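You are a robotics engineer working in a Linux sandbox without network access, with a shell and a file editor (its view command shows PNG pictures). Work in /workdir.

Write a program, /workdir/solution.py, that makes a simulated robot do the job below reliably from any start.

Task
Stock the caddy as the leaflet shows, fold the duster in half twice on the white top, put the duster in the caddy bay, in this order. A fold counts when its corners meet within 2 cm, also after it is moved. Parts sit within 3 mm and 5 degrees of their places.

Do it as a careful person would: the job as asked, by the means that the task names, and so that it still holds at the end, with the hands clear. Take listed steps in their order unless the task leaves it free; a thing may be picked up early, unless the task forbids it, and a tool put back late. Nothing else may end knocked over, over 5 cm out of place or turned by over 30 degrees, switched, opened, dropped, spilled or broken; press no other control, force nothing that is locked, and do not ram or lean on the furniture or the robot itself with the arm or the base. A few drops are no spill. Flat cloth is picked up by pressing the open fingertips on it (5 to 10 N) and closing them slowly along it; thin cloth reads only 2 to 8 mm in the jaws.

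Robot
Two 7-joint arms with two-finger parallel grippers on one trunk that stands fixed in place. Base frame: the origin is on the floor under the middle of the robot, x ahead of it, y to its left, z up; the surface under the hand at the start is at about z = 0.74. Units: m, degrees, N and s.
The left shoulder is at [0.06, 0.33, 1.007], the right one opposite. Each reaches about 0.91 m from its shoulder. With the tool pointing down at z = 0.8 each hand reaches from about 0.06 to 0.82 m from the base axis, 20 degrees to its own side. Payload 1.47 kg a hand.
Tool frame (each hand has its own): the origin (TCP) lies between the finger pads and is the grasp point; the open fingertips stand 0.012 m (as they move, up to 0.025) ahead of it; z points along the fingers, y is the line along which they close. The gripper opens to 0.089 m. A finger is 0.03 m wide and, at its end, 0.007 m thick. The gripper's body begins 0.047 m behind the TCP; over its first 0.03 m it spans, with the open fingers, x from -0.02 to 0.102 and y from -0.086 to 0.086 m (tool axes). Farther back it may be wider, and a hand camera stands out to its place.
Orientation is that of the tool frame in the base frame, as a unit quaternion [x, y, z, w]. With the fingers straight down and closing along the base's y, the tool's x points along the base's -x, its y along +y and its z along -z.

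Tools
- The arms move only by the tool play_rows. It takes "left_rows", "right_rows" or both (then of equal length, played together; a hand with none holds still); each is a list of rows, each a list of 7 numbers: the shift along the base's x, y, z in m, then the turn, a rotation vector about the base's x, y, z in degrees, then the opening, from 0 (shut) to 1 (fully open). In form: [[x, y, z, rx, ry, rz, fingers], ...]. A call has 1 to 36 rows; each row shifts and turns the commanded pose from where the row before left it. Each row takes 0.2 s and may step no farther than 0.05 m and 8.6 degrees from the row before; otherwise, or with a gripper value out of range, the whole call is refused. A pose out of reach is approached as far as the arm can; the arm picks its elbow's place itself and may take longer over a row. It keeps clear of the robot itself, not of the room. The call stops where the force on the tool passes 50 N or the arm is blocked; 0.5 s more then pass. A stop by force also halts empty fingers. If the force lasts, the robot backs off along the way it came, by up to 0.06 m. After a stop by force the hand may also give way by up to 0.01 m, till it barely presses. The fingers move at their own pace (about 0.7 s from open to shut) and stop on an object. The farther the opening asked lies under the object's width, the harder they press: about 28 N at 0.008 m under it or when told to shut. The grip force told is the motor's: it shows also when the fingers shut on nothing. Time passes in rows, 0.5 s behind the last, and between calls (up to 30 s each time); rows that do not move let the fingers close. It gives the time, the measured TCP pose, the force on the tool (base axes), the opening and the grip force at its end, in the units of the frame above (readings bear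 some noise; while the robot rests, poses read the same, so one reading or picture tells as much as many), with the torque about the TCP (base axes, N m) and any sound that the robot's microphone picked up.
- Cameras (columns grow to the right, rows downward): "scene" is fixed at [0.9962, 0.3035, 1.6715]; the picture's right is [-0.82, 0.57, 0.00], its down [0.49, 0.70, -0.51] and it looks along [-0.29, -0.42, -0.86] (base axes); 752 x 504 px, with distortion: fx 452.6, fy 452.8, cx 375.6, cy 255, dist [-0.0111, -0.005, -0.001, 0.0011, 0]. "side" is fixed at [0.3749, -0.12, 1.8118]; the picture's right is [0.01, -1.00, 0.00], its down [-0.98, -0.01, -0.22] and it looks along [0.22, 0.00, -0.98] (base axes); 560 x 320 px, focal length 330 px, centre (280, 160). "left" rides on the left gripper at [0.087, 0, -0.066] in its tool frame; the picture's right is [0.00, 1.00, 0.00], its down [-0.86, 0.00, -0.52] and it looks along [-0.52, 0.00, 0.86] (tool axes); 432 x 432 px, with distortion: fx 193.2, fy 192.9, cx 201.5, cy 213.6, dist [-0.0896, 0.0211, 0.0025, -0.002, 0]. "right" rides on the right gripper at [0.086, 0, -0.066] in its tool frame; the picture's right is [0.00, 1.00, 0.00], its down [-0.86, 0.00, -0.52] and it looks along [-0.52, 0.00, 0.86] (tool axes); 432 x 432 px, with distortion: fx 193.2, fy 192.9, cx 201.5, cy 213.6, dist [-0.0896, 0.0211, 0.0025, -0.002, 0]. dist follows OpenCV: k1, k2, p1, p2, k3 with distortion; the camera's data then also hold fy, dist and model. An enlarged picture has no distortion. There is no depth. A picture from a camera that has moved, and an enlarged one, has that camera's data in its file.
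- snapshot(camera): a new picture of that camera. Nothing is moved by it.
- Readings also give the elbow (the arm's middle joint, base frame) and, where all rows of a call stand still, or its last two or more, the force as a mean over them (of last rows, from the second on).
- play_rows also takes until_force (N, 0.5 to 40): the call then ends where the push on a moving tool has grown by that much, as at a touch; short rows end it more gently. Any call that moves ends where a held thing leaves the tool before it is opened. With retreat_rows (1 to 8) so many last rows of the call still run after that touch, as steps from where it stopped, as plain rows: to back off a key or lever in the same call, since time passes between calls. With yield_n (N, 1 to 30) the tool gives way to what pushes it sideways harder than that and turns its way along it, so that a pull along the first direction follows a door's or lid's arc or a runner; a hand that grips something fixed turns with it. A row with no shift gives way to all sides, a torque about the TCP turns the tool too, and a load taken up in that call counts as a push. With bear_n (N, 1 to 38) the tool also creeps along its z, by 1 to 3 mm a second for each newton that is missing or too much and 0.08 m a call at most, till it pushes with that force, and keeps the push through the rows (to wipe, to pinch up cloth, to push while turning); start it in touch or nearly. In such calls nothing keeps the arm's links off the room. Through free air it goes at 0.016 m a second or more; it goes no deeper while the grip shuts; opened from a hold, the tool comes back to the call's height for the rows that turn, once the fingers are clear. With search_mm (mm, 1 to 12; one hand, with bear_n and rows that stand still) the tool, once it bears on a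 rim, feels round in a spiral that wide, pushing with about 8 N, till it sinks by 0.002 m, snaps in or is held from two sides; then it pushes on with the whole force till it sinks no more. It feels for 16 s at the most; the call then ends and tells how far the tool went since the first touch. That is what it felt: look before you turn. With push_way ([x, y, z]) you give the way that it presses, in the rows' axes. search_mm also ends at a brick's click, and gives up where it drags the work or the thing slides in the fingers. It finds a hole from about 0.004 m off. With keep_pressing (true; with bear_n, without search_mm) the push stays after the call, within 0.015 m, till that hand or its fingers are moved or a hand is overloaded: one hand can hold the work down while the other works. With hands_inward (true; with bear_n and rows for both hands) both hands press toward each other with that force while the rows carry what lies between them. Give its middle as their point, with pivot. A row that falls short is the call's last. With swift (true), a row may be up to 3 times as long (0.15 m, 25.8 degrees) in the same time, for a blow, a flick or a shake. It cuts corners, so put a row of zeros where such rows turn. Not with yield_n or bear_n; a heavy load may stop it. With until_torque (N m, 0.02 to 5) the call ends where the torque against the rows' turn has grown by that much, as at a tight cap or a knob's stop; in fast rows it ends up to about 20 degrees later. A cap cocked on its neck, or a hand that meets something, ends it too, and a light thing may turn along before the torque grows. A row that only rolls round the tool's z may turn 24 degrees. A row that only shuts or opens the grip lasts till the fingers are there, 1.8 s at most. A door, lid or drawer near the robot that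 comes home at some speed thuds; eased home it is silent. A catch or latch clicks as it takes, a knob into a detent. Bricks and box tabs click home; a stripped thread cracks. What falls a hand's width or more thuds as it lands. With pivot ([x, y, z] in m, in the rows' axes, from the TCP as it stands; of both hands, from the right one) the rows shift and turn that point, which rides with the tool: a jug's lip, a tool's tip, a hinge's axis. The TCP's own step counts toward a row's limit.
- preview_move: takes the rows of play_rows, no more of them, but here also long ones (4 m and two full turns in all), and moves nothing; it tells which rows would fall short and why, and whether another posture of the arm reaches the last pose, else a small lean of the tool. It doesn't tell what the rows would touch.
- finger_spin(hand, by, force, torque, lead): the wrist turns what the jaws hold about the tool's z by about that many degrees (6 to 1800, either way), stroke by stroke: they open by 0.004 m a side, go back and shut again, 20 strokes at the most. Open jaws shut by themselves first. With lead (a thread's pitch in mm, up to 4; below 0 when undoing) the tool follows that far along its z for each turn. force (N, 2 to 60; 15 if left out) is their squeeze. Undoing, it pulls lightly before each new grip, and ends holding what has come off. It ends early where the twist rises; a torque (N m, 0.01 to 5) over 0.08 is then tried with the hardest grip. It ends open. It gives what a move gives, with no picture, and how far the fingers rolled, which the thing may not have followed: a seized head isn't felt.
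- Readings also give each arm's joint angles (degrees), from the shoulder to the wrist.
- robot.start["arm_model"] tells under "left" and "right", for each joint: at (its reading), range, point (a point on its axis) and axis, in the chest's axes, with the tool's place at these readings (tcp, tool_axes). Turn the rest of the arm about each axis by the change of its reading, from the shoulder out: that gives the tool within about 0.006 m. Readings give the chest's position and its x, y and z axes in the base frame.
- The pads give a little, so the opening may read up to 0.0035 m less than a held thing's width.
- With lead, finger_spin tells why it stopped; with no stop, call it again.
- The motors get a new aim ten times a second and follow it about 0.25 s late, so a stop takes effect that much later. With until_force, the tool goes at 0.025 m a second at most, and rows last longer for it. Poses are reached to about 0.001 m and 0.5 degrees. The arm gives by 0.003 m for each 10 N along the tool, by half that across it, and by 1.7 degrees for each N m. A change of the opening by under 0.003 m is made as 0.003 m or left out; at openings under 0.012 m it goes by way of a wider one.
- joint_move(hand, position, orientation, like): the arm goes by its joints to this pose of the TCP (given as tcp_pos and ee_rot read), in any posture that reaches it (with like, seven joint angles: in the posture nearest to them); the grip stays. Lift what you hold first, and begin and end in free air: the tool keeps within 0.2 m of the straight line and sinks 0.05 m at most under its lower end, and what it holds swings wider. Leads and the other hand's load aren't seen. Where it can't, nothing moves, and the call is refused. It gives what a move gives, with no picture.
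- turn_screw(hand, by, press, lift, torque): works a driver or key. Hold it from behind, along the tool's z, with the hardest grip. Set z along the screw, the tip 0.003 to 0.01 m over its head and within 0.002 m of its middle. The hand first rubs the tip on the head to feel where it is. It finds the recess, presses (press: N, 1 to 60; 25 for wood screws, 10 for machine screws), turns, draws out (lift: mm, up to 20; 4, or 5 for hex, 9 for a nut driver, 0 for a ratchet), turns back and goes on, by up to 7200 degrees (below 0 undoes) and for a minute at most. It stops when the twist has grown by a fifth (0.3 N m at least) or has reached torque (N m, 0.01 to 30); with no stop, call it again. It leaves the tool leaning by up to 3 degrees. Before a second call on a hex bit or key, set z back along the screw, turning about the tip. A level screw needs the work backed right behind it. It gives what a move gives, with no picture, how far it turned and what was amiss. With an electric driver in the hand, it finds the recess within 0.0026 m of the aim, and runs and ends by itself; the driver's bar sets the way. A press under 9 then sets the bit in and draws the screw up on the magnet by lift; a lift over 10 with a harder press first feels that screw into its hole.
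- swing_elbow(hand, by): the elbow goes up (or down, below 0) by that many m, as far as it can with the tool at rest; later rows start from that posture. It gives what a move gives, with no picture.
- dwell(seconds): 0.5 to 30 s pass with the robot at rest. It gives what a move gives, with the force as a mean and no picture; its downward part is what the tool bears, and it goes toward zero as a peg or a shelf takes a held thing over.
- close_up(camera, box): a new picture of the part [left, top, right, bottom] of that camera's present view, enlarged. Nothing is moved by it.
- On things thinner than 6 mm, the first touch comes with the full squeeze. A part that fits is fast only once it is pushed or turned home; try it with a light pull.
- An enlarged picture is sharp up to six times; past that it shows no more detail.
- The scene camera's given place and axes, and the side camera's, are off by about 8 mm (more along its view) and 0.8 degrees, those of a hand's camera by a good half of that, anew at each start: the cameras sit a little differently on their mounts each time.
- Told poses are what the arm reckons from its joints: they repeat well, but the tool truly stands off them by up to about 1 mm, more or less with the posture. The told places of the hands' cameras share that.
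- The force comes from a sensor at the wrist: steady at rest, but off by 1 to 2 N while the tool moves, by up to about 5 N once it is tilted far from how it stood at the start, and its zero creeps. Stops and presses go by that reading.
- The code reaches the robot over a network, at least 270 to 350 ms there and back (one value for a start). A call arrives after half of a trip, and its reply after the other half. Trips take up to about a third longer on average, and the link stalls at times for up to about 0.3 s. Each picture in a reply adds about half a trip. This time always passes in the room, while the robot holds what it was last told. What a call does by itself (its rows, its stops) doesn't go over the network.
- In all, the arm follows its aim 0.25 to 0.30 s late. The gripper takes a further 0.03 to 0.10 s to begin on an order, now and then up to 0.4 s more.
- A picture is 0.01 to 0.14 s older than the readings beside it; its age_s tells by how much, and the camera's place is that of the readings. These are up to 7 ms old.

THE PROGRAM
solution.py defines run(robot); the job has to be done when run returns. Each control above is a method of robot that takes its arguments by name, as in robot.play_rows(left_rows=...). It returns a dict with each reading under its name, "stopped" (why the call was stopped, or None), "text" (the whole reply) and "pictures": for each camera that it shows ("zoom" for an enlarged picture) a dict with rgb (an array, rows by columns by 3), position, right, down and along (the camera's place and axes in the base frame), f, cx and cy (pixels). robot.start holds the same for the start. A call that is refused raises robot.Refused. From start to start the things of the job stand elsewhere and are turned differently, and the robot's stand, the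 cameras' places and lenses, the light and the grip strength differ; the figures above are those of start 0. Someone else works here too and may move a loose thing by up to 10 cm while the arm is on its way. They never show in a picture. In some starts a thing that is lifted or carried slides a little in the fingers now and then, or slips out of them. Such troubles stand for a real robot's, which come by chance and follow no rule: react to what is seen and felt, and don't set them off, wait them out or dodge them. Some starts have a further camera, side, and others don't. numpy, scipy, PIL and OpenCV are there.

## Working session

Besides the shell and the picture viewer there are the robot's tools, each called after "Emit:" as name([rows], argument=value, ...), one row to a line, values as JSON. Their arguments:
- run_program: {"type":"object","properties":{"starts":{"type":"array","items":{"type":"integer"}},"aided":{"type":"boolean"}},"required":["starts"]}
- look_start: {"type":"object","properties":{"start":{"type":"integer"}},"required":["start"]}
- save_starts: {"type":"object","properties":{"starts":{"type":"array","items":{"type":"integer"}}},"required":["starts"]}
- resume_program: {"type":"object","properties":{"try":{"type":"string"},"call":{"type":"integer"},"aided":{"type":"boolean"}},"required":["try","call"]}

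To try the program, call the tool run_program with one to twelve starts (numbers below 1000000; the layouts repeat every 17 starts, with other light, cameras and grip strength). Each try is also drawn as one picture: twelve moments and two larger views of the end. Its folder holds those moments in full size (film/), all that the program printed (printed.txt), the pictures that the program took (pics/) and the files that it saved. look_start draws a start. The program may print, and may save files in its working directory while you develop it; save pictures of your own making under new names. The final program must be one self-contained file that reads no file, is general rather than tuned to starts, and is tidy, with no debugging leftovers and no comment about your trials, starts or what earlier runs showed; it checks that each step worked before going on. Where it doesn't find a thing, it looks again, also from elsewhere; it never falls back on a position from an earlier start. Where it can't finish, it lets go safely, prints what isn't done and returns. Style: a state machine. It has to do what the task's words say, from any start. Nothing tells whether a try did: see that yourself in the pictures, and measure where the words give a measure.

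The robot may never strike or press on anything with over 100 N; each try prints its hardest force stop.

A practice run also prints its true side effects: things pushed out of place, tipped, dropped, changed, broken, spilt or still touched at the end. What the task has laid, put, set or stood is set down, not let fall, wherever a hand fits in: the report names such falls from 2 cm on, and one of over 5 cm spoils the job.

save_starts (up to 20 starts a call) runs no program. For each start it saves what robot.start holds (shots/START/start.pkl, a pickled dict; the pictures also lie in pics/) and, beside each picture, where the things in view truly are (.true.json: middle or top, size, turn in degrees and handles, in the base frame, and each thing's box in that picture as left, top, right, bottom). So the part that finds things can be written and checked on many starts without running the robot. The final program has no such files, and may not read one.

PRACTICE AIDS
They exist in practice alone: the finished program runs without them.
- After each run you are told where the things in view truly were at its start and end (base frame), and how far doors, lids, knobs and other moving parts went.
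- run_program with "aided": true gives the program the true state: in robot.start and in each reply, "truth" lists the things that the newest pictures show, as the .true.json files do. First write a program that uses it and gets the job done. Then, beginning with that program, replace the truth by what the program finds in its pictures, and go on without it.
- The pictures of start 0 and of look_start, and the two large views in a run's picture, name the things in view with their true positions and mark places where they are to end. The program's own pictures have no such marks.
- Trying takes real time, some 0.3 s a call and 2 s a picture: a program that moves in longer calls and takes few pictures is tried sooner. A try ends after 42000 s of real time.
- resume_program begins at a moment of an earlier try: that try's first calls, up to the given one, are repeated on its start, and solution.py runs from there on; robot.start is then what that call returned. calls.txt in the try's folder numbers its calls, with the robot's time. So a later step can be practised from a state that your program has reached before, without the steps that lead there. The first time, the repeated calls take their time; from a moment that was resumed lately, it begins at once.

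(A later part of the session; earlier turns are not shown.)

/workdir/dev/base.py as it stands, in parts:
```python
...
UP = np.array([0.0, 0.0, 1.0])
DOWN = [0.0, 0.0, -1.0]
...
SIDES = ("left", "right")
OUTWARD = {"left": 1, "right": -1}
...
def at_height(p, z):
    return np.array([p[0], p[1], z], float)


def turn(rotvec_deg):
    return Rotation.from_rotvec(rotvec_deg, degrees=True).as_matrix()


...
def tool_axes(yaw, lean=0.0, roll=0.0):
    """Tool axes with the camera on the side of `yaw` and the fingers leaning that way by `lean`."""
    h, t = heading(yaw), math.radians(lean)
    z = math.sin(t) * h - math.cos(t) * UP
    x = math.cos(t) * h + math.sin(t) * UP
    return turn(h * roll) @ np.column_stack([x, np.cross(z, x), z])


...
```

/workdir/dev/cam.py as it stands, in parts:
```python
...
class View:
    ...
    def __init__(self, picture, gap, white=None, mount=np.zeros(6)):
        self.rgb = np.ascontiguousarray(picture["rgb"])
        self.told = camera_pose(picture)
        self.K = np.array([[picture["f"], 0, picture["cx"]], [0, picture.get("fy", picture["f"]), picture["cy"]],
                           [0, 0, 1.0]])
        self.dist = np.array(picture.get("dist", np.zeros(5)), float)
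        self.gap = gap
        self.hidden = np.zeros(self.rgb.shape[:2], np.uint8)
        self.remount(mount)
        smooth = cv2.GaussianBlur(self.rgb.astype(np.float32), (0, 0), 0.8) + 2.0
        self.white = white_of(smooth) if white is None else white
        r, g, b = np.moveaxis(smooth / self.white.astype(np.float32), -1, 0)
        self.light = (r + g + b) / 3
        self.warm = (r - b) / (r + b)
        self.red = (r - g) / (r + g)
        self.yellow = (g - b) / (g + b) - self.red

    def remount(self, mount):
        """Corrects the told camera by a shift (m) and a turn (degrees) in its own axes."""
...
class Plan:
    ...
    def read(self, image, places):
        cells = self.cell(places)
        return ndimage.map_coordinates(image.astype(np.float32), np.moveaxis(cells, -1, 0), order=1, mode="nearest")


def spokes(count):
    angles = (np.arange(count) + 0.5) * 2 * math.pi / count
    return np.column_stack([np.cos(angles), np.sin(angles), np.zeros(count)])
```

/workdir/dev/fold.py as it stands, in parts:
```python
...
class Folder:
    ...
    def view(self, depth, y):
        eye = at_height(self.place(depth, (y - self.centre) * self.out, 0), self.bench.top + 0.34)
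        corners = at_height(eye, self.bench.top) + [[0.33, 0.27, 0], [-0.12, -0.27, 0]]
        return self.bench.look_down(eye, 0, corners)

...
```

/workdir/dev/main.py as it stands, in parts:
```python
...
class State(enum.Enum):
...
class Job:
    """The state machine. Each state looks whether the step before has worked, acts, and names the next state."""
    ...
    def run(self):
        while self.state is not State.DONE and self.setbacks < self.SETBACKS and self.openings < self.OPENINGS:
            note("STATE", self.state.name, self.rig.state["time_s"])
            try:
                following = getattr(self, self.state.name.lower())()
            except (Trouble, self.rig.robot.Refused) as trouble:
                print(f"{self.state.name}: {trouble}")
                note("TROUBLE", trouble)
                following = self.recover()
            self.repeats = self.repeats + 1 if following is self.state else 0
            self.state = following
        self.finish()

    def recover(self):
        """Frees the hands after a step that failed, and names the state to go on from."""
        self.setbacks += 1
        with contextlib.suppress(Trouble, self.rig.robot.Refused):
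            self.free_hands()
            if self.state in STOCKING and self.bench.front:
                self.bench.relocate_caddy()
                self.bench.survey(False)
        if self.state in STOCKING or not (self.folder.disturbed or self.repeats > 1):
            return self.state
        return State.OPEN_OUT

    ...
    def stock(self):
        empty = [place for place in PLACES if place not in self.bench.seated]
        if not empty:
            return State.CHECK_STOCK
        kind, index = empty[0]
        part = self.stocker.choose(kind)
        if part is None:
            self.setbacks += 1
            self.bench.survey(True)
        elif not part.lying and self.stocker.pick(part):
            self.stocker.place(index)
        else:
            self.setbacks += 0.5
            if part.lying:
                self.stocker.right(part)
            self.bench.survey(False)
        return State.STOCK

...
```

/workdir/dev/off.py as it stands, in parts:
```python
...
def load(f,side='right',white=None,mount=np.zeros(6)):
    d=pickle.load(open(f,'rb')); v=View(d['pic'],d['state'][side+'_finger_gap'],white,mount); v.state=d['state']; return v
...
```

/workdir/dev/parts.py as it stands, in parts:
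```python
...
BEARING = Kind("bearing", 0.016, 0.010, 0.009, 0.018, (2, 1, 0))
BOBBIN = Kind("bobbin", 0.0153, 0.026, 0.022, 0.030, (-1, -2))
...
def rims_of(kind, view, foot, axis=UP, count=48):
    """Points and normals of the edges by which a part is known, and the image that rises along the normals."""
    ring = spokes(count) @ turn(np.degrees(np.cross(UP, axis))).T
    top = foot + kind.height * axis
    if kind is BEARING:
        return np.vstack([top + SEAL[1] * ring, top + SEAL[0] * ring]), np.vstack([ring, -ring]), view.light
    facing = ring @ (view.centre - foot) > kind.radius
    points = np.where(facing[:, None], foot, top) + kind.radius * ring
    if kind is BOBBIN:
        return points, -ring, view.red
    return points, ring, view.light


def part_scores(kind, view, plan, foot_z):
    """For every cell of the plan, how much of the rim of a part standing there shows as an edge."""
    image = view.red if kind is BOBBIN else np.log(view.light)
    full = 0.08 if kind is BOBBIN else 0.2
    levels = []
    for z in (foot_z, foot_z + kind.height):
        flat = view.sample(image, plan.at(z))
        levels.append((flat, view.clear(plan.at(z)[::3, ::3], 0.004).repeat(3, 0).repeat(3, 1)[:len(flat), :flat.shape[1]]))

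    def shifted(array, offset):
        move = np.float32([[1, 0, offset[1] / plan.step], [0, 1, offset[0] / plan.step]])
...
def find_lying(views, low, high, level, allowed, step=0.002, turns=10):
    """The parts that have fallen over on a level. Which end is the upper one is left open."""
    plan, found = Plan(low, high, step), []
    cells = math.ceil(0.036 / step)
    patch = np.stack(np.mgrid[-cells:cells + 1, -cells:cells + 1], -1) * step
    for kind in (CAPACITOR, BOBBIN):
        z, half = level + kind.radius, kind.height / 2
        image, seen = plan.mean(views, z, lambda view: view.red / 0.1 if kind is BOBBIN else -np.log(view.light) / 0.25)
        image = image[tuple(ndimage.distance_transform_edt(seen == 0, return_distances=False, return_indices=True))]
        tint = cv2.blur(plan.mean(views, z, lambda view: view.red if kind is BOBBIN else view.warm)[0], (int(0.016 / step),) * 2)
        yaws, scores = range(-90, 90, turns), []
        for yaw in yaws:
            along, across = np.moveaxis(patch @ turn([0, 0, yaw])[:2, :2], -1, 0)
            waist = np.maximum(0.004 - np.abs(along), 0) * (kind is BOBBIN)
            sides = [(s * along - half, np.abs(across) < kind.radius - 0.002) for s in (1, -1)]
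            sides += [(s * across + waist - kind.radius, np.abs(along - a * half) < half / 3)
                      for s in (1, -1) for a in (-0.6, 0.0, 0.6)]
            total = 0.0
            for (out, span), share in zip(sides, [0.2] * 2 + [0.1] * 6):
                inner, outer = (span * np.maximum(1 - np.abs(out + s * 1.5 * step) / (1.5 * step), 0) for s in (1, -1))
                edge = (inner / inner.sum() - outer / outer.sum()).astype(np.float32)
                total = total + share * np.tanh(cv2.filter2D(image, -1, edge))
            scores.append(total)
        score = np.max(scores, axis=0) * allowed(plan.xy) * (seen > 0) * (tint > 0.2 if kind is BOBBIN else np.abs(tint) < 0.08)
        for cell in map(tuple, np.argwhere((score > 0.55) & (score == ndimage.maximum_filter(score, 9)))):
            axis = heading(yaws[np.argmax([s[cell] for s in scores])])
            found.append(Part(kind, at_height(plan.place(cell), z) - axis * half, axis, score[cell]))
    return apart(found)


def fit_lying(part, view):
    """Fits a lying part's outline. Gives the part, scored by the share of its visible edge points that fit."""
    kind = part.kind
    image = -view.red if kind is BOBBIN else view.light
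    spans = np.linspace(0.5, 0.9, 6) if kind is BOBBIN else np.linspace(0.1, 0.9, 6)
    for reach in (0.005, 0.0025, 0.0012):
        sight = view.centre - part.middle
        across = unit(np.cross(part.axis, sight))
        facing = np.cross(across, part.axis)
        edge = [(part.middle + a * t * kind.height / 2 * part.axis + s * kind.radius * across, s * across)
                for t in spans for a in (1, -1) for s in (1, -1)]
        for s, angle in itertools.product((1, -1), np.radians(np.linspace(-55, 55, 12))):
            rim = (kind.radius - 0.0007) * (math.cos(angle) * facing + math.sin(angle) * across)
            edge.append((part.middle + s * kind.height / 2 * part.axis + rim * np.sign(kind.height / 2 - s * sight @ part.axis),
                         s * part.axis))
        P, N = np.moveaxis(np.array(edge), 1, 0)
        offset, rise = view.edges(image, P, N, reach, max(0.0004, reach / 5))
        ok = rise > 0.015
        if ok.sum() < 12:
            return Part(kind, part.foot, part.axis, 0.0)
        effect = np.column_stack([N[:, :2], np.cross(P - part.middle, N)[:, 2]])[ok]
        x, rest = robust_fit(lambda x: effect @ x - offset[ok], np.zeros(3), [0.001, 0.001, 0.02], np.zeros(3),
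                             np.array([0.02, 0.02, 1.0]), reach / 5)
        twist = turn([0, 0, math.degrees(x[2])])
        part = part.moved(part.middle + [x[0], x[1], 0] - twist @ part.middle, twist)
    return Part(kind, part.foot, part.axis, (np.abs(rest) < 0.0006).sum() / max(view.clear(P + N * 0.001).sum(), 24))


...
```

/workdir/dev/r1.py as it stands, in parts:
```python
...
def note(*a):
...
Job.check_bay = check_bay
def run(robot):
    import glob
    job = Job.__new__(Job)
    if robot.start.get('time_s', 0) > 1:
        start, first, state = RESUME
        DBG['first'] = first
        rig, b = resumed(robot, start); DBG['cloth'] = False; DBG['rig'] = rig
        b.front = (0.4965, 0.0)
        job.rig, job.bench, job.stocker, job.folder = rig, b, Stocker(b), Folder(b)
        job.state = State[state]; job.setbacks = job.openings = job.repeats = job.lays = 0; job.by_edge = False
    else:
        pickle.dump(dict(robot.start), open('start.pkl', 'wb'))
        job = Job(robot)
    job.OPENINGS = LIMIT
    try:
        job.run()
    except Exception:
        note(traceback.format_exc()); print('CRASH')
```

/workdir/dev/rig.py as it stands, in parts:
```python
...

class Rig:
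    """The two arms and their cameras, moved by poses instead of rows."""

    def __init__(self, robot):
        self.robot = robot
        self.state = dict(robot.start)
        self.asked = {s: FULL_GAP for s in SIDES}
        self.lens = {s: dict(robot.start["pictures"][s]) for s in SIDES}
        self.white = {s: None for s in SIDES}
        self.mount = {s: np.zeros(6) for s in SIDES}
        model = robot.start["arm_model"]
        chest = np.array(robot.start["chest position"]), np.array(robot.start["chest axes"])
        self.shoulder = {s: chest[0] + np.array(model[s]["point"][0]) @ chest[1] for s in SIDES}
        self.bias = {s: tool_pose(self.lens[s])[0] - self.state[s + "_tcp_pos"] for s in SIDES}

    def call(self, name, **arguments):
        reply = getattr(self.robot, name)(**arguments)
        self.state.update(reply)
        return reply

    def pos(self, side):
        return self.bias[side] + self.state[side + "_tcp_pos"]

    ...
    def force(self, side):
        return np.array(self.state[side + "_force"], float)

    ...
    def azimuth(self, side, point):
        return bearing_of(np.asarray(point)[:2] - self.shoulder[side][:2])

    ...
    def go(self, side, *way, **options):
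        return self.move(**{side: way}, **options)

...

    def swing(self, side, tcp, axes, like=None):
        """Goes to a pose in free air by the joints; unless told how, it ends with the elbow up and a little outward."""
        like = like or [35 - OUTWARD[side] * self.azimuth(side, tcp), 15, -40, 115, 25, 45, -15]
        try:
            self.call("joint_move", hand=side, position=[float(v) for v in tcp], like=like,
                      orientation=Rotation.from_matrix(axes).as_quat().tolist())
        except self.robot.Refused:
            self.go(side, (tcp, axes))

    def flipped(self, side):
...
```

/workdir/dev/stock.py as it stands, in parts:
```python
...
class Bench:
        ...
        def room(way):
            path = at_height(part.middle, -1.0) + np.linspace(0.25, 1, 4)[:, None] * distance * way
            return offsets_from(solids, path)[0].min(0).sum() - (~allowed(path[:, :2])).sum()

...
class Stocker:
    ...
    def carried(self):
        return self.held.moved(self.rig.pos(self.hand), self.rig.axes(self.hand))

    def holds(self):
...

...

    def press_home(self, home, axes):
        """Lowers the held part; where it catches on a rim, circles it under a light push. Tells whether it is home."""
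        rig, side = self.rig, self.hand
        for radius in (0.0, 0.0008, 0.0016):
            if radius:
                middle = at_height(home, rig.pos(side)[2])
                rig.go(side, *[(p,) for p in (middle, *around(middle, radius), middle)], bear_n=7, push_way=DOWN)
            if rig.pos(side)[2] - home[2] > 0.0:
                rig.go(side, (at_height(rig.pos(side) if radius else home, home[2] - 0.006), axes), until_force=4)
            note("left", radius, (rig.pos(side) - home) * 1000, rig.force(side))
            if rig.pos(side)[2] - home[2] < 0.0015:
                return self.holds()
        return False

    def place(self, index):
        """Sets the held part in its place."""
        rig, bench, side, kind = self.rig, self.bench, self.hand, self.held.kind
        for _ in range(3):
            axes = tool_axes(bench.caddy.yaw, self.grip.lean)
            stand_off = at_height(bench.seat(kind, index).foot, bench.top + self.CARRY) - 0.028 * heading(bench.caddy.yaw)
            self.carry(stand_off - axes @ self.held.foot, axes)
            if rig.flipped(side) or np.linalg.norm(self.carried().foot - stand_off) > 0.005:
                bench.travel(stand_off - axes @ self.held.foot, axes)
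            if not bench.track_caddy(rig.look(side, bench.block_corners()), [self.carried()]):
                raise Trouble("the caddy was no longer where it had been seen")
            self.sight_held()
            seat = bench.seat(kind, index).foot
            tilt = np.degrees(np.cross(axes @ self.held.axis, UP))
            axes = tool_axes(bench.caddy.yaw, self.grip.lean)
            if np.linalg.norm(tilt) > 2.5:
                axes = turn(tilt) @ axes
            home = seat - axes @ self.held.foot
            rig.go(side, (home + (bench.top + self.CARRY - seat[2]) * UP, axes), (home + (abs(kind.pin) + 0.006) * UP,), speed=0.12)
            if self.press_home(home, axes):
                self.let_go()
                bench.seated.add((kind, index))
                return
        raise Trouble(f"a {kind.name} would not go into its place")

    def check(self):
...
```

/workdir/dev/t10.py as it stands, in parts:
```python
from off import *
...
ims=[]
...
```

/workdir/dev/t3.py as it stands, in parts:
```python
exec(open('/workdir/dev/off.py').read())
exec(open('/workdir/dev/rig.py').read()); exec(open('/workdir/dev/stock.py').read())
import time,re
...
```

View /workdir/v/a.png

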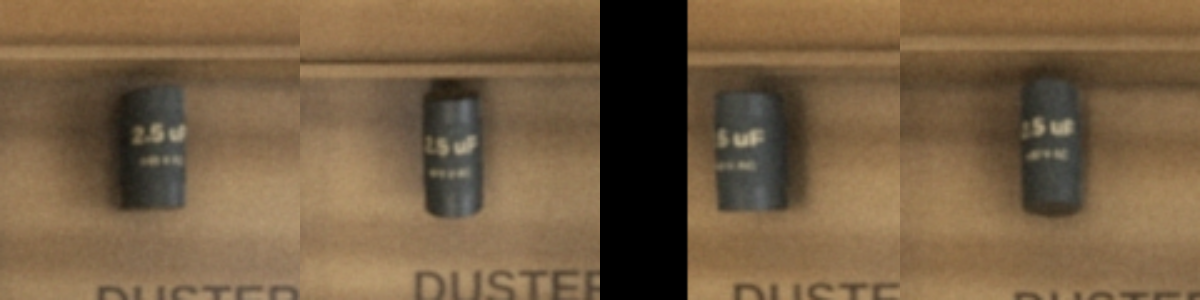

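```bash
cd /workdir/dev; cp -r /workdir/dev /workdir/dev_bak45 2>/dev/null; python3 - <<'E'
import re
def sub(f,a,b,n=1):
    s=open(f).read(); assert a in s,(f,a); open(f,'w').write(s.replace(a,b) if n==0 else s.replace(a,b,n))
sub('cam.py',"        self.yellow = (g - b) / (g + b) - self.red\n","        self.yellow = (g - b) / (g + b) - self.red\n        self.ground = self.light * np.exp(3 * np.clip(self.warm, 0, 0.2))\n")
sub('parts.py',"view.red if kind is BOBBIN else np.log(view.light)","view.red if kind is BOBBIN else np.log(view.light if kind is BEARING else view.ground)")
sub('parts.py',"-np.log(view.light) / 0.25","-np.log(view.ground) / 0.25")
sub('parts.py',"image = -view.red if kind is BOBBIN else view.light","image = -view.red if kind is BOBBIN else view.ground")
sub('parts.py',"    return points, ring, view.light","    return points, ring, view.ground")
sub('rig.py','''class Rig:
''','''class Blocked(Trouble):
    """An arm has met something in the room."""


class Rig:
''')
sub('rig.py','''        model = robot.start["arm_model"]
        chest = np.array(robot.start["chest position"]), np.array(robot.start["chest axes"])
        self.shoulder = {s: chest[0] + np.array(model[s]["point"][0]) @ chest[1] for s in SIDES}
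''','''        self.model = robot.start["arm_model"]
        self.chest = np.array(robot.start["chest position"]), np.array(robot.start["chest axes"]).T
        self.shoulder = {s: self.chest[0] + self.chest[1] @ self.model[s]["point"][0] for s in SIDES}
''')
sub('rig.py','''        self.state.update(reply)
        return reply
''','''        self.state.update(reply)
        if "blocked" in (reply["stopped"] or "") and ("leant" in reply["text"] or name == "joint_move"):
            raise Blocked("an arm was blocked")
        return reply
''')
sub('rig.py','''    def swing(self, side, tcp, axes, like=None):
        """Goes to a pose in free air by the joints; unless told how, it ends with the elbow up and a little outward."""
        like = like or [35 - OUTWARD[side] * self.azimuth(side, tcp), 15, -40, 115, 25, 45, -15]
        try:
            self.call("joint_move", hand=side, position=[float(v) for v in tcp], like=like,
                      orientation=Rotation.from_matrix(axes).as_quat().tolist())
        except self.robot.Refused:
            self.go(side, (tcp, axes))
''','''    def pose_at(self, side, joints):
        """The tool's pose at these joint angles."""
        model = self.model[side]
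        tcp, axes = np.array(model["tcp"]), np.array(model["tool_axes"]).T
        for point, axis, angle, told in list(zip(model["point"], model["axis"], joints, model["at"]))[::-1]:
            twist = turn(np.multiply(axis, angle - told))
            tcp, axes = point + twist @ (tcp - point), twist @ axes
        return self.chest[0] + self.chest[1] @ tcp, self.chest[1] @ axes

    def swing(self, side, tcp, axes, like=None):
        """Goes to a pose in free air by the joints; unless told how, it ends with the elbow up.

        An elbow that leans back and outward is first drawn in, so that it sweeps no room beside the robot."""
        joints = self.state[side + "_joint angles"]
        legs = [(tcp, axes, like or [35 - OUTWARD[side] * self.azimuth(side, tcp), 15, -40, 115, 25, 45, -15])]
        if joints[1] < -10 and joints[0] > 50:
            upright = [joints[0] / 2, 0, joints[2] / 2, 100, 0, 75, joints[6]]
            legs.insert(0, (*self.pose_at(side, upright), upright))
        for position, turned, posture in legs:
            try:
                self.call("joint_move", hand=side, position=[float(v) for v in position], like=posture,
                          orientation=Rotation.from_matrix(turned).as_quat().tolist())
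            except self.robot.Refused:
                self.go(side, (position, turned))
''')
s=open('stock.py').read()
a=s.index('    def press_home'); b=s.index('    def place(self, index)')
s=s[:a]+'''    def press_home(self, home, axes):
        """Lowers the held part; where it catches on a rim, feels round for its place. Tells whether it is home."""
        rig, side = self.rig, self.hand
        rig.go(side, (home - 0.006 * UP, axes), until_force=4)
        note("left", 0.0, (rig.pos(side) - home) * 1000, rig.force(side))
        if rig.pos(side)[2] - home[2] > 0.0015:
            rig.go(side, (None,), least=3, bear_n=10, push_way=DOWN, search_mm=3)
            note("left", 1, (rig.pos(side) - home) * 1000, rig.force(side))
        return rig.pos(side)[2] - home[2] < 0.0015 and self.holds()

'''+s[b:]
s=s.replace('''                bench.seated.add((kind, index))
                return
''','''                bench.seated.add((kind, index))
                return
            rig.go(side, (rig.pos(side) + (bench.top + self.CARRY - self.carried().foot[2]) * UP,), speed=0.06)
''')
open('stock.py','w').write(s)
sub('main.py','''                following = self.recover()
''','''                self.setbacks += 5 if isinstance(trouble, Blocked) else 1
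                following = self.recover()
''')
sub('main.py','''        self.setbacks += 1
        with contextlib''','''        with contextlib''')
sub('main.py','''        if part is None:
            self.setbacks += 1''','''        if part is None:
            self.setbacks += 3''')
sub('r1.py',"def run(robot):","""_check_stock = Job.check_stock
def check_stock(self):
    nxt = _check_stock(self)
    return State.DONE if nxt is State.OPEN_OUT and AGAIN < 0 else nxt
Job.check_stock = check_stock
def run(robot):""")
E
python3 t10.py | head -2; python3 - <<'E'
import pickle,numpy as np
exec(open('base.py').read()); exec(open('cam.py').read()); exec(open('rig.py').read())
class R: start=pickle.load(open('../runs/045_start30/start.pkl','rb'))
r=Rig(R); np.set_printoptions(precision=3,suppress=True)
print(r.pose_at('left',[74,-37,-56,120,-24,63,-77]),r.pose_at('right',[7,-38,-5,143,-6,46,5]),r.pose_at('left',[63,0,-47,100,0,75,-140]))
E
./go 0 0 OPEN_OUT 8 -1
```

```text
[{'name': 'spare capacitor', 'centre': [0.857, -0.375, 0.772], 'size': [0.027, 0.027, 0.052], 'yaw': -127.0, 'tilt': 0, 'foot_top_z': [0.746, 0.798]}]
[('capacitor', array([ 0.722 , -0.346 ,  0.7588]), np.float32(0.91796935))]
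(array([0.517, 0.27 , 1.086]), array([[-0.25 , -0.93 ,  0.271],
       [-0.951,  0.183, -0.25 ],
       [ 0.183, -0.32 , -0.93 ]])) (array([ 0.459, -0.326,  1.077]), array([[ 0.875,  0.004,  0.485],
       [ 0.006, -1.   , -0.002],
       [ 0.485,  0.005, -0.875]])) (array([0.541, 0.192, 1.078]), array([[-0.911, -0.404,  0.084],
       [-0.408,  0.913, -0.024],
       [-0.067, -0.056, -0.996]]))
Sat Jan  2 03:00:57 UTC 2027
```

Emit:
run_program(starts=[30,38,41,40,36], aided=true)

```text
start 30: the program ran to its end; ended at 449 s after 230 calls; force stops 0; side effects: none; picture: runs/046_start30/film.png
truly, at the start (base frame, m): spare capacitor middle [0.55, -0.203, 0.766], turned -97.0 degrees; spare capacitor middle [0.642, -0.153, 0.766], turned -94.0 degrees; spare capacitor middle [0.526, -0.056, 0.766], turned -86.0 degrees; spare capacitor middle [0.688, 0.065, 0.766], turned -92.0 degrees; spare capacitor middle [0.758, -0.186, 0.766], turned -87.0 degrees; spare bearing middle [0.572, -0.149, 0.745], turned -81.0 degrees; spare bearing middle [0.757, -0.111, 0.745], turned -69.0 degrees; spare bearing middle [0.651, -0.095, 0.745], turned -98.0 degrees; rubber bobbin middle [0.576, 0.038, 0.753], turned -71.0 degrees; rubber bobbin middle [0.697, -0.164, 0.753], turned -87.0 degrees; duster middle [0.671, 0.211, 0.761], its own corners [[0.72, 0.25, 0.741], [0.786, 0.159, 0.742], [0.646, 0.246, 0.792], [0.588, 0.315, 0.744]], 22% lying open; white top top [0.845, -0.065, 0.74], turned -90.0 degrees; caddy bay top [0.649, -0.375, 0.746], turned -90.0 degrees
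truly, at the end (base frame, m): spare capacitor middle [0.857, -0.471, 0.772], turned -106.0 degrees; spare capacitor middle [0.857, -0.423, 0.772], turned -100.0 degrees; spare capacitor middle [0.857, -0.279, 0.772], turned -101.0 degrees; spare capacitor middle [0.857, -0.374, 0.772], turned -109.0 degrees; spare capacitor middle [0.857, -0.326, 0.772], turned -95.0 degrees; spare bearing middle [0.798, -0.278, 0.773], turned -91.0 degrees; spare bearing middle [0.797, -0.375, 0.773], turned -74.0 degrees; spare bearing middle [0.799, -0.327, 0.773], turned -107.0 degrees; rubber bobbin middle [0.798, -0.472, 0.781], turned -72.0 degrees; rubber bobbin middle [0.798, -0.422, 0.781], turned -98.0 degrees; duster middle [0.671, 0.211, 0.761], its own corners [[0.72, 0.25, 0.741], [0.786, 0.159, 0.742], [0.646, 0.246, 0.792], [0.588, 0.315, 0.744]], 22% lying open; white top top [0.845, -0.065, 0.74], turned -90.0 degrees; caddy bay top [0.649, -0.375, 0.746], turned -90.0 degrees; wooden caddy middle [0.71, -0.375, 0.769], turned -90.0 degrees
STOCK: a part was no longer where it had been seen
STOCK: something slipped out of the fingers
Done: the caddy is stocked and the duster lies folded in its bay.

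start 38: the program ran to its end; ended at 427 s after 214 calls; force stops 0; side effects: none; picture: runs/046_start38/film.png
truly, at the start (base frame, m): spare capacitor middle [0.636, -0.142, 0.766], turned -112.0 degrees; spare capacitor middle [0.608, -0.211, 0.766], turned -108.0 degrees; spare capacitor middle [0.57, -0.075, 0.766], turned -87.0 degrees; spare capacitor middle [0.752, -0.113, 0.766], turned -59.0 degrees; spare capacitor middle [0.695, -0.098, 0.766], turned -87.0 degrees; spare bearing middle [0.571, -0.146, 0.745], turned -111.0 degrees; spare bearing middle [0.701, -0.045, 0.745], turned -53.0 degrees; spare bearing middle [0.632, -0.068, 0.745], turned -124.0 degrees; rubber bobbin middle [0.562, 0.015, 0.753], turned -125.0 degrees; rubber bobbin middle [0.689, -0.184, 0.753], turned -107.0 degrees; duster middle [0.671, 0.211, 0.761], its own corners [[0.72, 0.25, 0.741], [0.786, 0.159, 0.742], [0.646, 0.246, 0.792], [0.588, 0.315, 0.744]], 22% lying open; white top top [0.845, -0.065, 0.74], turned -90.0 degrees; caddy bay top [0.649, -0.375, 0.746], turned -90.0 degrees
truly, at the end (base frame, m): spare capacitor middle [0.855, -0.397, 0.772], turned -118.0 degrees; spare capacitor middle [0.852, -0.301, 0.772], turned -114.0 degrees; spare capacitor middle [0.854, -0.35, 0.772], turned -96.0 degrees; spare capacitor middle [0.857, -0.446, 0.772], turned -61.0 degrees; spare capacitor middle [0.852, -0.254, 0.772], turned -96.0 degrees; spare bearing middle [0.794, -0.255, 0.773], turned -121.0 degrees; spare bearing middle [0.794, -0.303, 0.773], turned -71.0 degrees; spare bearing middle [0.795, -0.35, 0.773], turned -135.0 degrees; rubber bobbin middle [0.797, -0.399, 0.781], turned -148.0 degrees; rubber bobbin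 middle [0.799, -0.446, 0.781], turned -104.0 degrees; duster middle [0.671, 0.211, 0.761], its own corners [[0.72, 0.25, 0.741], [0.786, 0.159, 0.742], [0.646, 0.246, 0.792], [0.588, 0.315, 0.744]], 22% lying open; white top top [0.845, -0.065, 0.74], turned -90.0 degrees; caddy bay top [0.647, -0.355, 0.746], turned -88.0 degrees; wooden caddy middle [0.708, -0.353, 0.769], turned -88.0 degrees
STOCK: the caddy was no longer where it had been seen
Done: the caddy is stocked and the duster lies folded in its bay.

start 41: the program ran to its end; ended at 586 s after 289 calls; force stops 0; side effects: none; picture: runs/046_start41/film.png
truly, at the start (base frame, m): spare capacitor middle [0.561, -0.218, 0.766], turned -85.0 degrees; spare capacitor middle [0.648, -0.207, 0.766], turned -61.0 degrees; spare capacitor middle [0.597, -0.07, 0.766], turned -101.0 degrees; spare capacitor middle [0.749, -0.069, 0.766], turned -81.0 degrees; spare capacitor middle [0.76, -0.175, 0.766], turned -119.0 degrees; spare bearing middle [0.576, -0.139, 0.745], turned -58.0 degrees; spare bearing middle [0.647, -0.137, 0.745], turned -109.0 degrees; spare bearing middle [0.698, -0.052, 0.745], turned -93.0 degrees; rubber bobbin middle [0.573, -0.012, 0.753], turned -65.0 degrees; rubber bobbin middle [0.705, -0.163, 0.753], turned -113.0 degrees; duster middle [0.671, 0.211, 0.761], its own corners [[0.72, 0.25, 0.741], [0.786, 0.159, 0.742], [0.646, 0.246, 0.792], [0.588, 0.315, 0.744]], 22% lying open; white top top [0.845, -0.065, 0.74], turned -90.0 degrees; caddy bay top [0.649, -0.375, 0.746], turned -90.0 degrees
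truly, at the end (base frame, m): spare capacitor middle [0.851, -0.456, 0.772], turned 155.0 degrees; spare capacitor middle [0.849, -0.312, 0.772], turned -67.0 degrees; spare capacitor middle [0.85, -0.408, 0.772], turned -111.0 degrees; spare capacitor middle [0.849, -0.264, 0.772], turned -92.0 degrees; spare capacitor middle [0.85, -0.361, 0.772], turned -129.0 degrees; spare bearing middle [0.79, -0.265, 0.773], turned -73.0 degrees; spare bearing middle [0.791, -0.36, 0.773], turned 135.0 degrees; spare bearing middle [0.791, -0.313, 0.773], turned -104.0 degrees; rubber bobbin middle [0.791, -0.408, 0.781], turned -79.0 degrees; rubber bobbin middle [0.792, -0.457, 0.781], turned -122.0 degrees; duster middle [0.671, 0.211, 0.761], its own corners [[0.72, 0.25, 0.741], [0.786, 0.159, 0.742], [0.646, 0.246, 0.792], [0.588, 0.315, 0.744]], 22% lying open; white top top [0.845, -0.065, 0.74], turned -90.0 degrees; caddy bay top [0.642, -0.362, 0.746], turned -89.0 degrees; wooden caddy middle [0.703, -0.362, 0.769], turned -89.0 degrees
STOCK: something slipped out of the fingers
STOCK: the free place was not reached
STOCK: something slipped out of the fingers
Done: the caddy is stocked and the duster lies folded in its bay.

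start 40: the program ran to its end; ended at 475 s after 233 calls; force stops 0; side effects: none; picture: runs/046_start40/film.png
truly, at the start (base frame, m): spare capacitor middle [0.542, -0.207, 0.766], turned -85.0 degrees; spare capacitor middle [0.588, -0.213, 0.766], turned -94.0 degrees; spare capacitor middle [0.668, -0.069, 0.766], turned -91.0 degrees; spare capacitor middle [0.686, 0.042, 0.766], turned -109.0 degrees; spare capacitor middle [0.692, -0.143, 0.766], turned -90.0 degrees; spare bearing middle [0.584, -0.136, 0.745], turned -94.0 degrees; spare bearing middle [0.642, -0.127, 0.745], turned -71.0 degrees; spare bearing middle [0.702, -0.014, 0.745], turned -74.0 degrees; rubber bobbin middle [0.587, -0.027, 0.753], turned -70.0 degrees; rubber bobbin middle [0.656, -0.2, 0.753], turned -76.0 degrees; duster middle [0.671, 0.211, 0.761], its own corners [[0.72, 0.25, 0.741], [0.786, 0.159, 0.742], [0.646, 0.246, 0.792], [0.588, 0.315, 0.744]], 22% lying open; white top top [0.845, -0.065, 0.74], turned -90.0 degrees; caddy bay top [0.649, -0.375, 0.746], turned -90.0 degrees
truly, at the end (base frame, m): spare capacitor middle [0.857, -0.384, 0.772], turned -91.0 degrees; spare capacitor middle [0.859, -0.432, 0.772], turned -149.0 degrees; spare capacitor middle [0.852, -0.288, 0.772], turned -101.0 degrees; spare capacitor middle [0.85, -0.24, 0.772], turned -124.0 degrees; spare capacitor middle [0.855, -0.336, 0.772], turned -93.0 degrees; spare bearing middle [0.791, -0.242, 0.773], turned -103.0 degrees; spare bearing middle [0.795, -0.29, 0.773], turned -72.0 degrees; spare bearing middle [0.797, -0.337, 0.773], turned -88.0 degrees; rubber bobbin middle [0.799, -0.386, 0.781], turned -88.0 degrees; rubber bobbin middle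 [0.8, -0.433, 0.781], turned 15.0 degrees; duster middle [0.671, 0.211, 0.761], its own corners [[0.72, 0.25, 0.741], [0.786, 0.159, 0.742], [0.646, 0.246, 0.792], [0.588, 0.315, 0.744]], 22% lying open; white top top [0.845, -0.065, 0.74], turned -90.0 degrees; caddy bay top [0.648, -0.345, 0.746], turned -87.0 degrees; wooden caddy middle [0.708, -0.342, 0.769], turned -87.0 degrees
STOCK: the caddy was no longer where it had been seen
STOCK: the fingers met something on their way down
Done: the caddy is stocked and the duster lies folded in its bay.

start 36: the program ran to its end; ended at 408 s after 204 calls; force stops 0; side effects: none; picture: runs/046_start36/film.png
truly, at the start (base frame, m): spare capacitor middle [0.63, -0.081, 0.766], turned -117.0 degrees; spare capacitor middle [0.622, -0.154, 0.766], turned -89.0 degrees; spare capacitor middle [0.704, -0.001, 0.766], turned -84.0 degrees; spare capacitor middle [0.651, 0.044, 0.766], turned -57.0 degrees; spare capacitor middle [0.758, -0.216, 0.766], turned -73.0 degrees; spare bearing middle [0.546, -0.13, 0.745], turned -67.0 degrees; spare bearing middle [0.695, -0.066, 0.745], turned -104.0 degrees; spare bearing middle [0.767, -0.116, 0.745], turned -64.0 degrees; rubber bobbin middle [0.574, -0.046, 0.753], turned -102.0 degrees; rubber bobbin middle [0.702, -0.204, 0.753], turned -101.0 degrees; duster middle [0.671, 0.211, 0.761], its own corners [[0.72, 0.25, 0.741], [0.786, 0.159, 0.742], [0.646, 0.246, 0.792], [0.588, 0.315, 0.744]], 22% lying open; white top top [0.845, -0.065, 0.74], turned -90.0 degrees; caddy bay top [0.649, -0.375, 0.746], turned -90.0 degrees
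truly, at the end (base frame, m): spare capacitor middle [0.861, -0.449, 0.772], turned -126.0 degrees; spare capacitor middle [0.854, -0.352, 0.772], turned -94.0 degrees; spare capacitor middle [0.858, -0.4, 0.772], turned -92.0 degrees; spare capacitor middle [0.852, -0.305, 0.772], turned -70.0 degrees; spare capacitor middle [0.849, -0.256, 0.772], turned -74.0 degrees; spare bearing middle [0.79, -0.261, 0.773], turned -73.0 degrees; spare bearing middle [0.793, -0.309, 0.773], turned -115.0 degrees; spare bearing middle [0.797, -0.356, 0.773], turned -66.0 degrees; rubber bobbin middle [0.8, -0.403, 0.781], turned -112.0 degrees; rubber bobbin middle [0.804, -0.452, 0.781], turned 171.0 degrees; duster middle [0.671, 0.211, 0.761], its own corners [[0.72, 0.25, 0.741], [0.786, 0.159, 0.742], [0.646, 0.246, 0.792], [0.588, 0.315, 0.744]], 22% lying open; white top top [0.845, -0.065, 0.74], turned -90.0 degrees; caddy bay top [0.648, -0.366, 0.746], turned -86.0 degrees; wooden caddy middle [0.709, -0.362, 0.769], turned -86.0 degrees
STOCK: the caddy was no longer where it had been seen
Done: the caddy is stocked and the duster lies folded in its bay.
```

```bash
cd /workdir/dev; for r in 38 40 36 41; do echo "== $r"; ./ll 046_start$r "# left|# caddy|TROUBLE|earch|felt|sank|sunk" 260 | sed -E 's/ t[0-9.]+\/[0-9]+//; s/\|r\[[^]]*\] F\[[^]]*\] g[0-9./]+//' | head -42 | cut -c1-200 | tr '\n' ';' | sed 's/ # //g'; echo; done
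```

```text
== 38
caddy [ .856 -.374 .768] .245 .735;left .0 [-.258 -.243 -.636] [-.3 .5 .7];caddy [ .856 -.375 .768] -.085 .764;left .0 [-.939 -.152 20.806] [-.2 .1 -.3];left 1 [-4.739 4.247 .506] [7.5 2. 6.7];caddy [ .855 -.370 .768] .587 .756;left .0 [-.372 .037 -.59 ] [-.5 . .1];caddy [ .855 -.370 .768] .615 .680;left .0 [-.354 -.012 20.447] [-.6 .3 -.5];left 1 [-2.054 8.887 -.752] [-5. -3.4 9.3];caddy [ .854 -.364 .768] 1.566 .609;caddy [ .854 -.363 .768] 1.617 .658;left .0 [-.399 .756 1.044] [. .4 .4];caddy [ .854 -.362 .768] 1.412 .934;left .0 [-.528 -.262 13.560] [ .1 .4 -.4];116  ['the right tool went since the first touch: [-.000,-.000,-.015]','stopped in row 3 (right hand): it sank and bears again,or is held from two sides; the commanded pose is now the measured one'];left 1 [-.628 -.362 -1.739] [.2 . .6];caddy [ .854 -.362 .768] 1.482 .875;left .0 [-.425 -.216 13.467] [-.1 . -.4];131  ['the right tool went since the first touch: [-.000,-.000,-.006]','stopped in row 3 (right hand): it sank and bears again,or is held from two sides; the commanded pose is now the measured one'];left 1 [-.825 -.516 6.967] [.8 .4 .8];caddy [ .851 -.361 .768] 1.777 .875;left .0 [.087 .000 2.057] [.3 . .6];left 1 [ 2.187 -11.999 .257] [ 5.6 -2.7 5.2];caddy [ .853 -.361 .768] 1.210 .484;caddy [ .853 -.373 .768] 1.201 .812;left .0 [-.134 -.880 13.340] [ .1 .5 -.5];left 1 [-.334 14.619 -1.559] [3.1 4.7 5.8];caddy [ .855 -.373 .768] 2.446 .485;caddy [ .855 -.373 .768] 2.445 .485;TROUBLE the caddy was no longer where it had been seen;caddy [ .853 -.373 .768] 1.201 .0;caddy [ .853 -.373 .768] 1.201 .0;caddy [ .855 -.357 .768] 2.469 .769;caddy [ .854 -.357 .768] 2.518 .755;left .0 [-1.030 .013 26.985] [-.4 .2 .5];191  ['the right tool went since the first touch: [-.001,.000,-.028]','stopped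 in row 3 (right hand): it sank and bears again,or is held from two sides; the commanded pose is now the measured one'];left 1 [-2.330 .313 -1.614] [.7 .4 1. ];caddy [ .854 -.357 .768] 2.569 .953;left .0 [-.680 -.131 25.791] [-.1 .1 .1];left 1 [-4.080 9.168 -2.908] [-.5 -4.2 7.9];caddy [ .853 -.357 .768] 1.821 .472;
== 40
caddy [ .857 -.374 .767] .171 .842;left .0 [-.255 -.034 19.669] [-.6 -.4 -.7];left 1 [-2.955 1.565 -1.430] [-3.1 -1.7 9.8];caddy [ .855 -.373 .767] .574 .836;left .0 [ .477 .074 20.878] [ .3 .1 -.6];61  ['the right tool went since the first touch: [-.000,.000,-.022]','stopped in row 3 (right hand): it sank and bears again,or is held from two sides; the commanded pose is now the measured one'];left 1 [-.622 .074 -.821] [.1 . .1];caddy [ .855 -.373 .767] .557 .848;left .0 [-.388 -.275 -.664] [-.2 -.3 -.1];caddy [ .855 -.373 .767] .687 .863;left .0 [-.203 -.289 -.325] [-.1 -.3 .3];caddy [ .855 -.373 .767] .957 .809;left .0 [-.177 .410 21.004] [-.2 -.3 -.2];110  ['the right tool went since the first touch: [-.002,.002,-.021]','stopped in row 3 (right hand): it sank and bears again,or is held from two sides; the commanded pose is now the measured one'];left 1 [-.977 2.610 .004] [ .4 -.7 .6];caddy [ .855 -.372 .767] .886 .951;left .0 [-.152 -.130 13.999] [ .2 -.5 -.9];left 1 [-2.852 19.169 -1.500] [.7 5.6 7.3];caddy [ .857 -.371 .767] 2.315 .402;caddy [ .857 -.371 .767] 2.323 .402;TROUBLE the caddy was no longer where it had been seen;caddy [ .855 -.372 .767] .886 .0;caddy [ .855 -.372 .767] .886 .0;caddy [ .856 -.350 .767] 2.466 .833;caddy [ .856 -.351 .767] 2.255 .898;left .0 [ .173 .187 15.055] [ .3 -.1 -.5];163  ['the right tool went since the first touch: [.000,-.000,-.015]','stopped in row 3 (right hand): it sank and bears again,or is held from two sides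; the commanded pose is now the measured one'];left 1 [-.126 .087 -1.044] [ .9 -.6 -.4];caddy [ .856 -.351 .767] 2.397 .951;left .0 [-.190 .467 -1.180] [ .7 -.5 -.3];caddy [ .856 -.351 .767] 2.273 .814;left .0 [-.280 -.048 26.213] [ .5 -.2 -.5];left 1 [-2.280 7.251 -1.986] [-.9 -2.5 7.9];TROUBLE the fingers met something on their way down;caddy [ .856 -.351 .767] 2.273 .0;caddy [ .855 -.342 .767] 2.701 .818;caddy [ .854 -.344 .767] 2.782 .948;left .0 [-.651 .228 25.893 ] [ .3 -.2 -.7];left 1 [-1.751 8.428 -2.107 ] [-1.1 -3.3 7.6];caddy [ .854 -.344 .767] 3.067 .450;caddy [ .854 -.334 .767] 3.088 .864;
== 36
caddy [ .855 -.374 .767] -.015 .766;left .0 [ .043 .626 -.357] [-.2 -.1 .6];caddy [ .855 -.374 .767] -.261 .834;left .0 [-.550 .004 -.353] [-.1 . .2];caddy [ .855 -.374 .767] -.195 .888;left .0 [ .015 .078 19.805] [ .1 . -.3];left 1 [-6.484 3.178 -.994] [5.1 . 6.1];caddy [ .852 -.371 .767] .296 .812;left .0 [-.219 -.777 20.918] [-.6 . .8];83  ['the right tool went since the first touch: [-.001,.002,-.021]','stopped in row 3 (right hand): it sank and bears again,or is held from two sides; the commanded pose is now the measured one'];left 1 [-1.119 2.122 -.781] [-.3 -.8 .7];caddy [ .852 -.372 .767] .507 .739;left .0 [-.031 .127 20.896] [ . -.2 -.2];99  ['the right tool went since the first touch: [-.000,.0,-.021]','stopped in row 3 (right hand): it sank and bears again,or is held from two sides; the commanded pose is now the measured one'];left 1 [-.831 .327 -1.203] [-.3 -.2 .7];caddy [ .851 -.371 .767] .468 .841;left .0 [-.105 -.488 12.554] [ .1 -.1 -.4];115  ['the right tool went since the first touch: [-.001,-.000,-.015]','stopped in row 3 (right hand): it sank and bears again,or is held from two sides; the commanded pose is now the measured one'];left 1 [-1.105 -.688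 -1.845] [-.6 . 1.4];caddy [ .851 -.371 .767] .446 .902;left .0 [ .489 .307 13.671] [-.7 -.1 -.1];left 1 [-2.010 14.407 -2.428] [2.5 3.2 6.1];caddy [ .851 -.371 .767] .446 .0;caddy [ .854 -.364 .767] 3.838 .515;TROUBLE the caddy was no longer where it had been seen;caddy [ .851 -.371 .767] .446 .0;caddy [ .851 -.371 .767] .446 .0;caddy [ .853 -.351 .767] 3.836 .802;caddy [ .853 -.352 .767] 3.937 .931;left .0 [ .328 .299 13.396] [-.3 -.2 -.5];167  ['the right tool went since the first touch: [-.000,.000,-.014]','stopped in row 3 (right hand): it sank and bears again,or is held from two sides; the commanded pose is now the measured one'];left 1 [ .028 .199 -1.303] [-.2 .1 .5];caddy [ .853 -.351 .767] 3.983 .752;left .0 [-.399 .042 26.633] [-.5 -.5 -.6];182  ['the right tool went since the first touch: [-.001,.000,-.029]','stopped in row 3 (right hand): it sank and bears again,or is held from two sides; the commanded pose is now the measured one'];left 1 [-1.099 .542 -1.866] [ .3 -.6 .3];caddy [ .853 -.352 .767] 3.914 .924;left .0 [-.103 -.006 -1.991] [-.3 -.2 .1];caddy [ .853 -.352 .767] 4.014 .918;
== 41
caddy [ .856 -.374 .767] .068 .746;left .0 [ .291 .146 -.873] [-.2 .5 .8];caddy [ .856 -.374 .767] -.199 .811;left .0 [ .096 .514 -.956] [.1 .5 .6];caddy [ .856 -.374 .767] -.167 .796;left .0 [ .286 -.680 -.415] [.4 .8 .7];caddy [ .857 -.375 .767] -.176 .768;left .0 [-.059 .629 20.912 ] [-.1 .7 -.1];82  ['the right tool went since the first touch: [-.000,.000,-.021]','stopped in row 3 (right hand): it sank and bears again,or is held from two sides; the commanded pose is now the measured one'];left 1 [-.759 .729 -.388 ] [.1 .7 .7];TROUBLE something slipped out of the fingers;caddy [ .856 -.374 .767] .135 .775;TROUBLE the free place was not reached;caddy [ .856 -.373 .767]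 .127 .754;caddy [ .857 -.374 .767] .049 .731;left .0 [-.010 .242 23.323] [-.2 .1 -.3];184  ['the right tool went since the first touch: [-.000,.0,-.021]','stopped in row 3 (right hand): it sank and bears again,or is held from two sides; the commanded pose is now the measured one'];left 1 [-.210 .342 2.423] [-.1 .8 .9];caddy [ .856 -.375 .767] .065 .788;left .0 [ .145 .523 21.576] [ .1 .3 -.2];left 1 [-4.055 .723 .476] [ .2 -1.5 7.5];caddy [ .853 -.374 .767] -.361 .911;left .0 [ .323 .017 13.719] [-.1 .4 .1];206  ['the right tool went since the first touch: [-.002,-.000,-.015]','stopped in row 3 (right hand): it sank and bears again,or is held from two sides; the commanded pose is now the measured one'];left 1 [-1.076 -.382 -1.380] [.5 .6 1.2];TROUBLE something slipped out of the fingers;caddy [ .853 -.374 .767] -.092 .740;caddy [ .853 -.375 .767] -.298 .846;left .0 [ .006 .086 -1.377] [.1 . .5];caddy [ .853 -.375 .767] -.272 .943;left .0 [ .415 .366 14.405] [-.6 -.2 -.4];left 1 [-1.384 8.566 -1.594] [-1.1 .1 9.4];caddy [ .852 -.375 .767] .669 .409;caddy [ .852 -.366 .767] .659 .930;left .0 [-.474 .287 26.044] [-.2 . . ];left 1 [-5.174 7.087 -2.655] [-1.5 -2.8 9. ];caddy [ .852 -.366 .767] .659 .0;caddy [ .848 -.359 .767] .597 .980;left .0 [ .056 -.581 -2.255] [-.3 .1 .8];caddy [ .849 -.359 .767] .556 .900;
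```

```bash
cd /workdir/dev; grep -B7 -A3 "free place was not" ../runs/046_start41/log.txt | sed -E 's/ +/ /g' | cut -c1-330; head -8 ../runs/046_start30/log.txt | cut -c1-200; python3 - <<'E'
s=open('stock.py').read()
a=s.index('    def press_home'); b=s.index('    def place(self, index)')
s=s[:a]+'''    def press_home(self, home, axes, radius):
        """Lowers the held part; where it stays on a rim, tries the places round about. Tells whether it is home."""
        rig, side, clear = self.rig, self.hand, home[2] + abs(self.held.kind.pin) + 0.002
        for hop, place in enumerate([home, *(home + radius * spokes(6)[[2, 5, 1, 4, 3, 0]])]):
            way = [(at_height(p, clear),) for p in (rig.pos(side), place) if hop]
            rig.go(side, *way, (place - 0.006 * UP, axes), until_force=4)
            note("left", hop, (rig.pos(side) - home) * 1000, rig.force(side))
            if rig.pos(side)[2] - home[2] > 0.0005:
                rig.go(side, (None,), least=8, bear_n=9, push_way=DOWN)
                note("firm", hop, (rig.pos(side) - home) * 1000, rig.force(side))
            if rig.pos(side)[2] - home[2] < 0.0015:
                return self.holds()
        return False

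'''+s[b:]
s=s.replace('''        for _ in range(3):
            axes = tool_axes(bench.caddy.yaw''','''        for radius in (0.001, 0.0018, 0.0014):
            axes = tool_axes(bench.caddy.yaw''').replace("if self.press_home(home, axes):","if self.press_home(home, axes, radius):")
open('stock.py','w').write(s)
E
./go 0 0 OPEN_OUT 8 -1
```

```text
129 pic right 
 # last look [-0.9566 -0.1494 0. ] 0.8958
130 play_ t250.7/286 |r[ 0.6876 -0.3404 0.7735] F[ 0.3 -0.1 0.4] g40.3/0 J[-149, -54, 135, 84, 42, 59, -37] 
131 play_ t252.4/288 |r[ 0.6877 -0.3403 0.7739] F[0.1 0.1 0.4] g26.8/25 J[-149, -54, 135, 84, 42, 59, -37] 
132 play_ t257.4/294 |r[0.5306 0.0392 0.8221] F[ 0.4 -0.1 -0.3] g26.8/25 J[-104, -45, 131, 93, 38, 60, 15] 
133 play_ t260.4/297 |r[0.5168 0.0402 0.823 ] F[0.6 1.3 0.1] g26.8/25 J[-64, -73, 119, 126, 51, -10, 38] ["right hand out of reach, approached as far as the arm can: row 11 (row 11: the arm would meet the robot's body; short by 0.001 m and 5.0 degrees)"]
134 play_ t263.6/300 |r[0.5179 0.0452 0.825 ] F[0.4 0.9 0.1] g26.8/24 J[-64, -73, 116, 129, 26, -11, 61] ["right hand out of reach, approached as far as the arm can: row 2 (row 2: the arm would meet the robot's body; short by 0.01 m and 6.0 degrees)", "stopped in row 2 (right hand): the arm was blocked (arm near the robot's body
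 # TROUBLE the free place was not reached
135 play_ t266.9/303 |r[0.5813 0.084 0.8248] F[ 0.2 0. -0.1] g26.8/24 J[-128, -50, 159, 70, 18, 64, -9] 
136 play_ t268.4/305 |r[0.5802 0.0855 0.7792] F[0.3 0. 0.1] g26.8/25 J[-124, -54, 153, 73, 26, 59, -13] 
137 play_ t270.1/307 |r[0.5802 0.0857 0.768 ] F[0. 0. 0.3] g26.8/25 J[-124, -56, 153, 72, 26, 58, -13] TOUCH 
  # STATE FIND_CADDY 0.0
1 joint t2.2/2 |l[0.5407 0.1936 1.0775] F[-0.1 -0.2 -0.2] g88.8/0 J[66, 0, -50, 100, 0, 75, -140]  
2 joint t6.2/6 |l[0.4589 0.3306 1.0798] F[-1.  -0.1  0.4] g88.8/0 J[6, -39, -5, 143, -6, 45, 4]  
3 play_ t7.6/7 |l[0.459  0.3306 1.0798] F[-0.9  0.   0.3] g88.8/0 J[6, -39, -5, 143, -6, 45, 4]  
4 pic left 
5 joint t10.2/10 |r[ 0.5403 -0.1889  1.0783] F[0.  0.2 0.2] g88.8/0 J[42, 0, -25, 100, 0, 75, -139]  
6 joint t14.0/14 |r[ 0.4606 -0.3309  1.081 ] F[0.1 0.3 0.1] g88.8/0 J[-7, -38, 6, 143, 6, 45, -4]  
7 play_ t15.4/15 |r[ 0.4606 -0.3309  1.0808] F[0.2 0.  0.1] g88.8/0 J[-6, -38, 6, 143, 6, 45, -4]  
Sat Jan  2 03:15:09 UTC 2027
```

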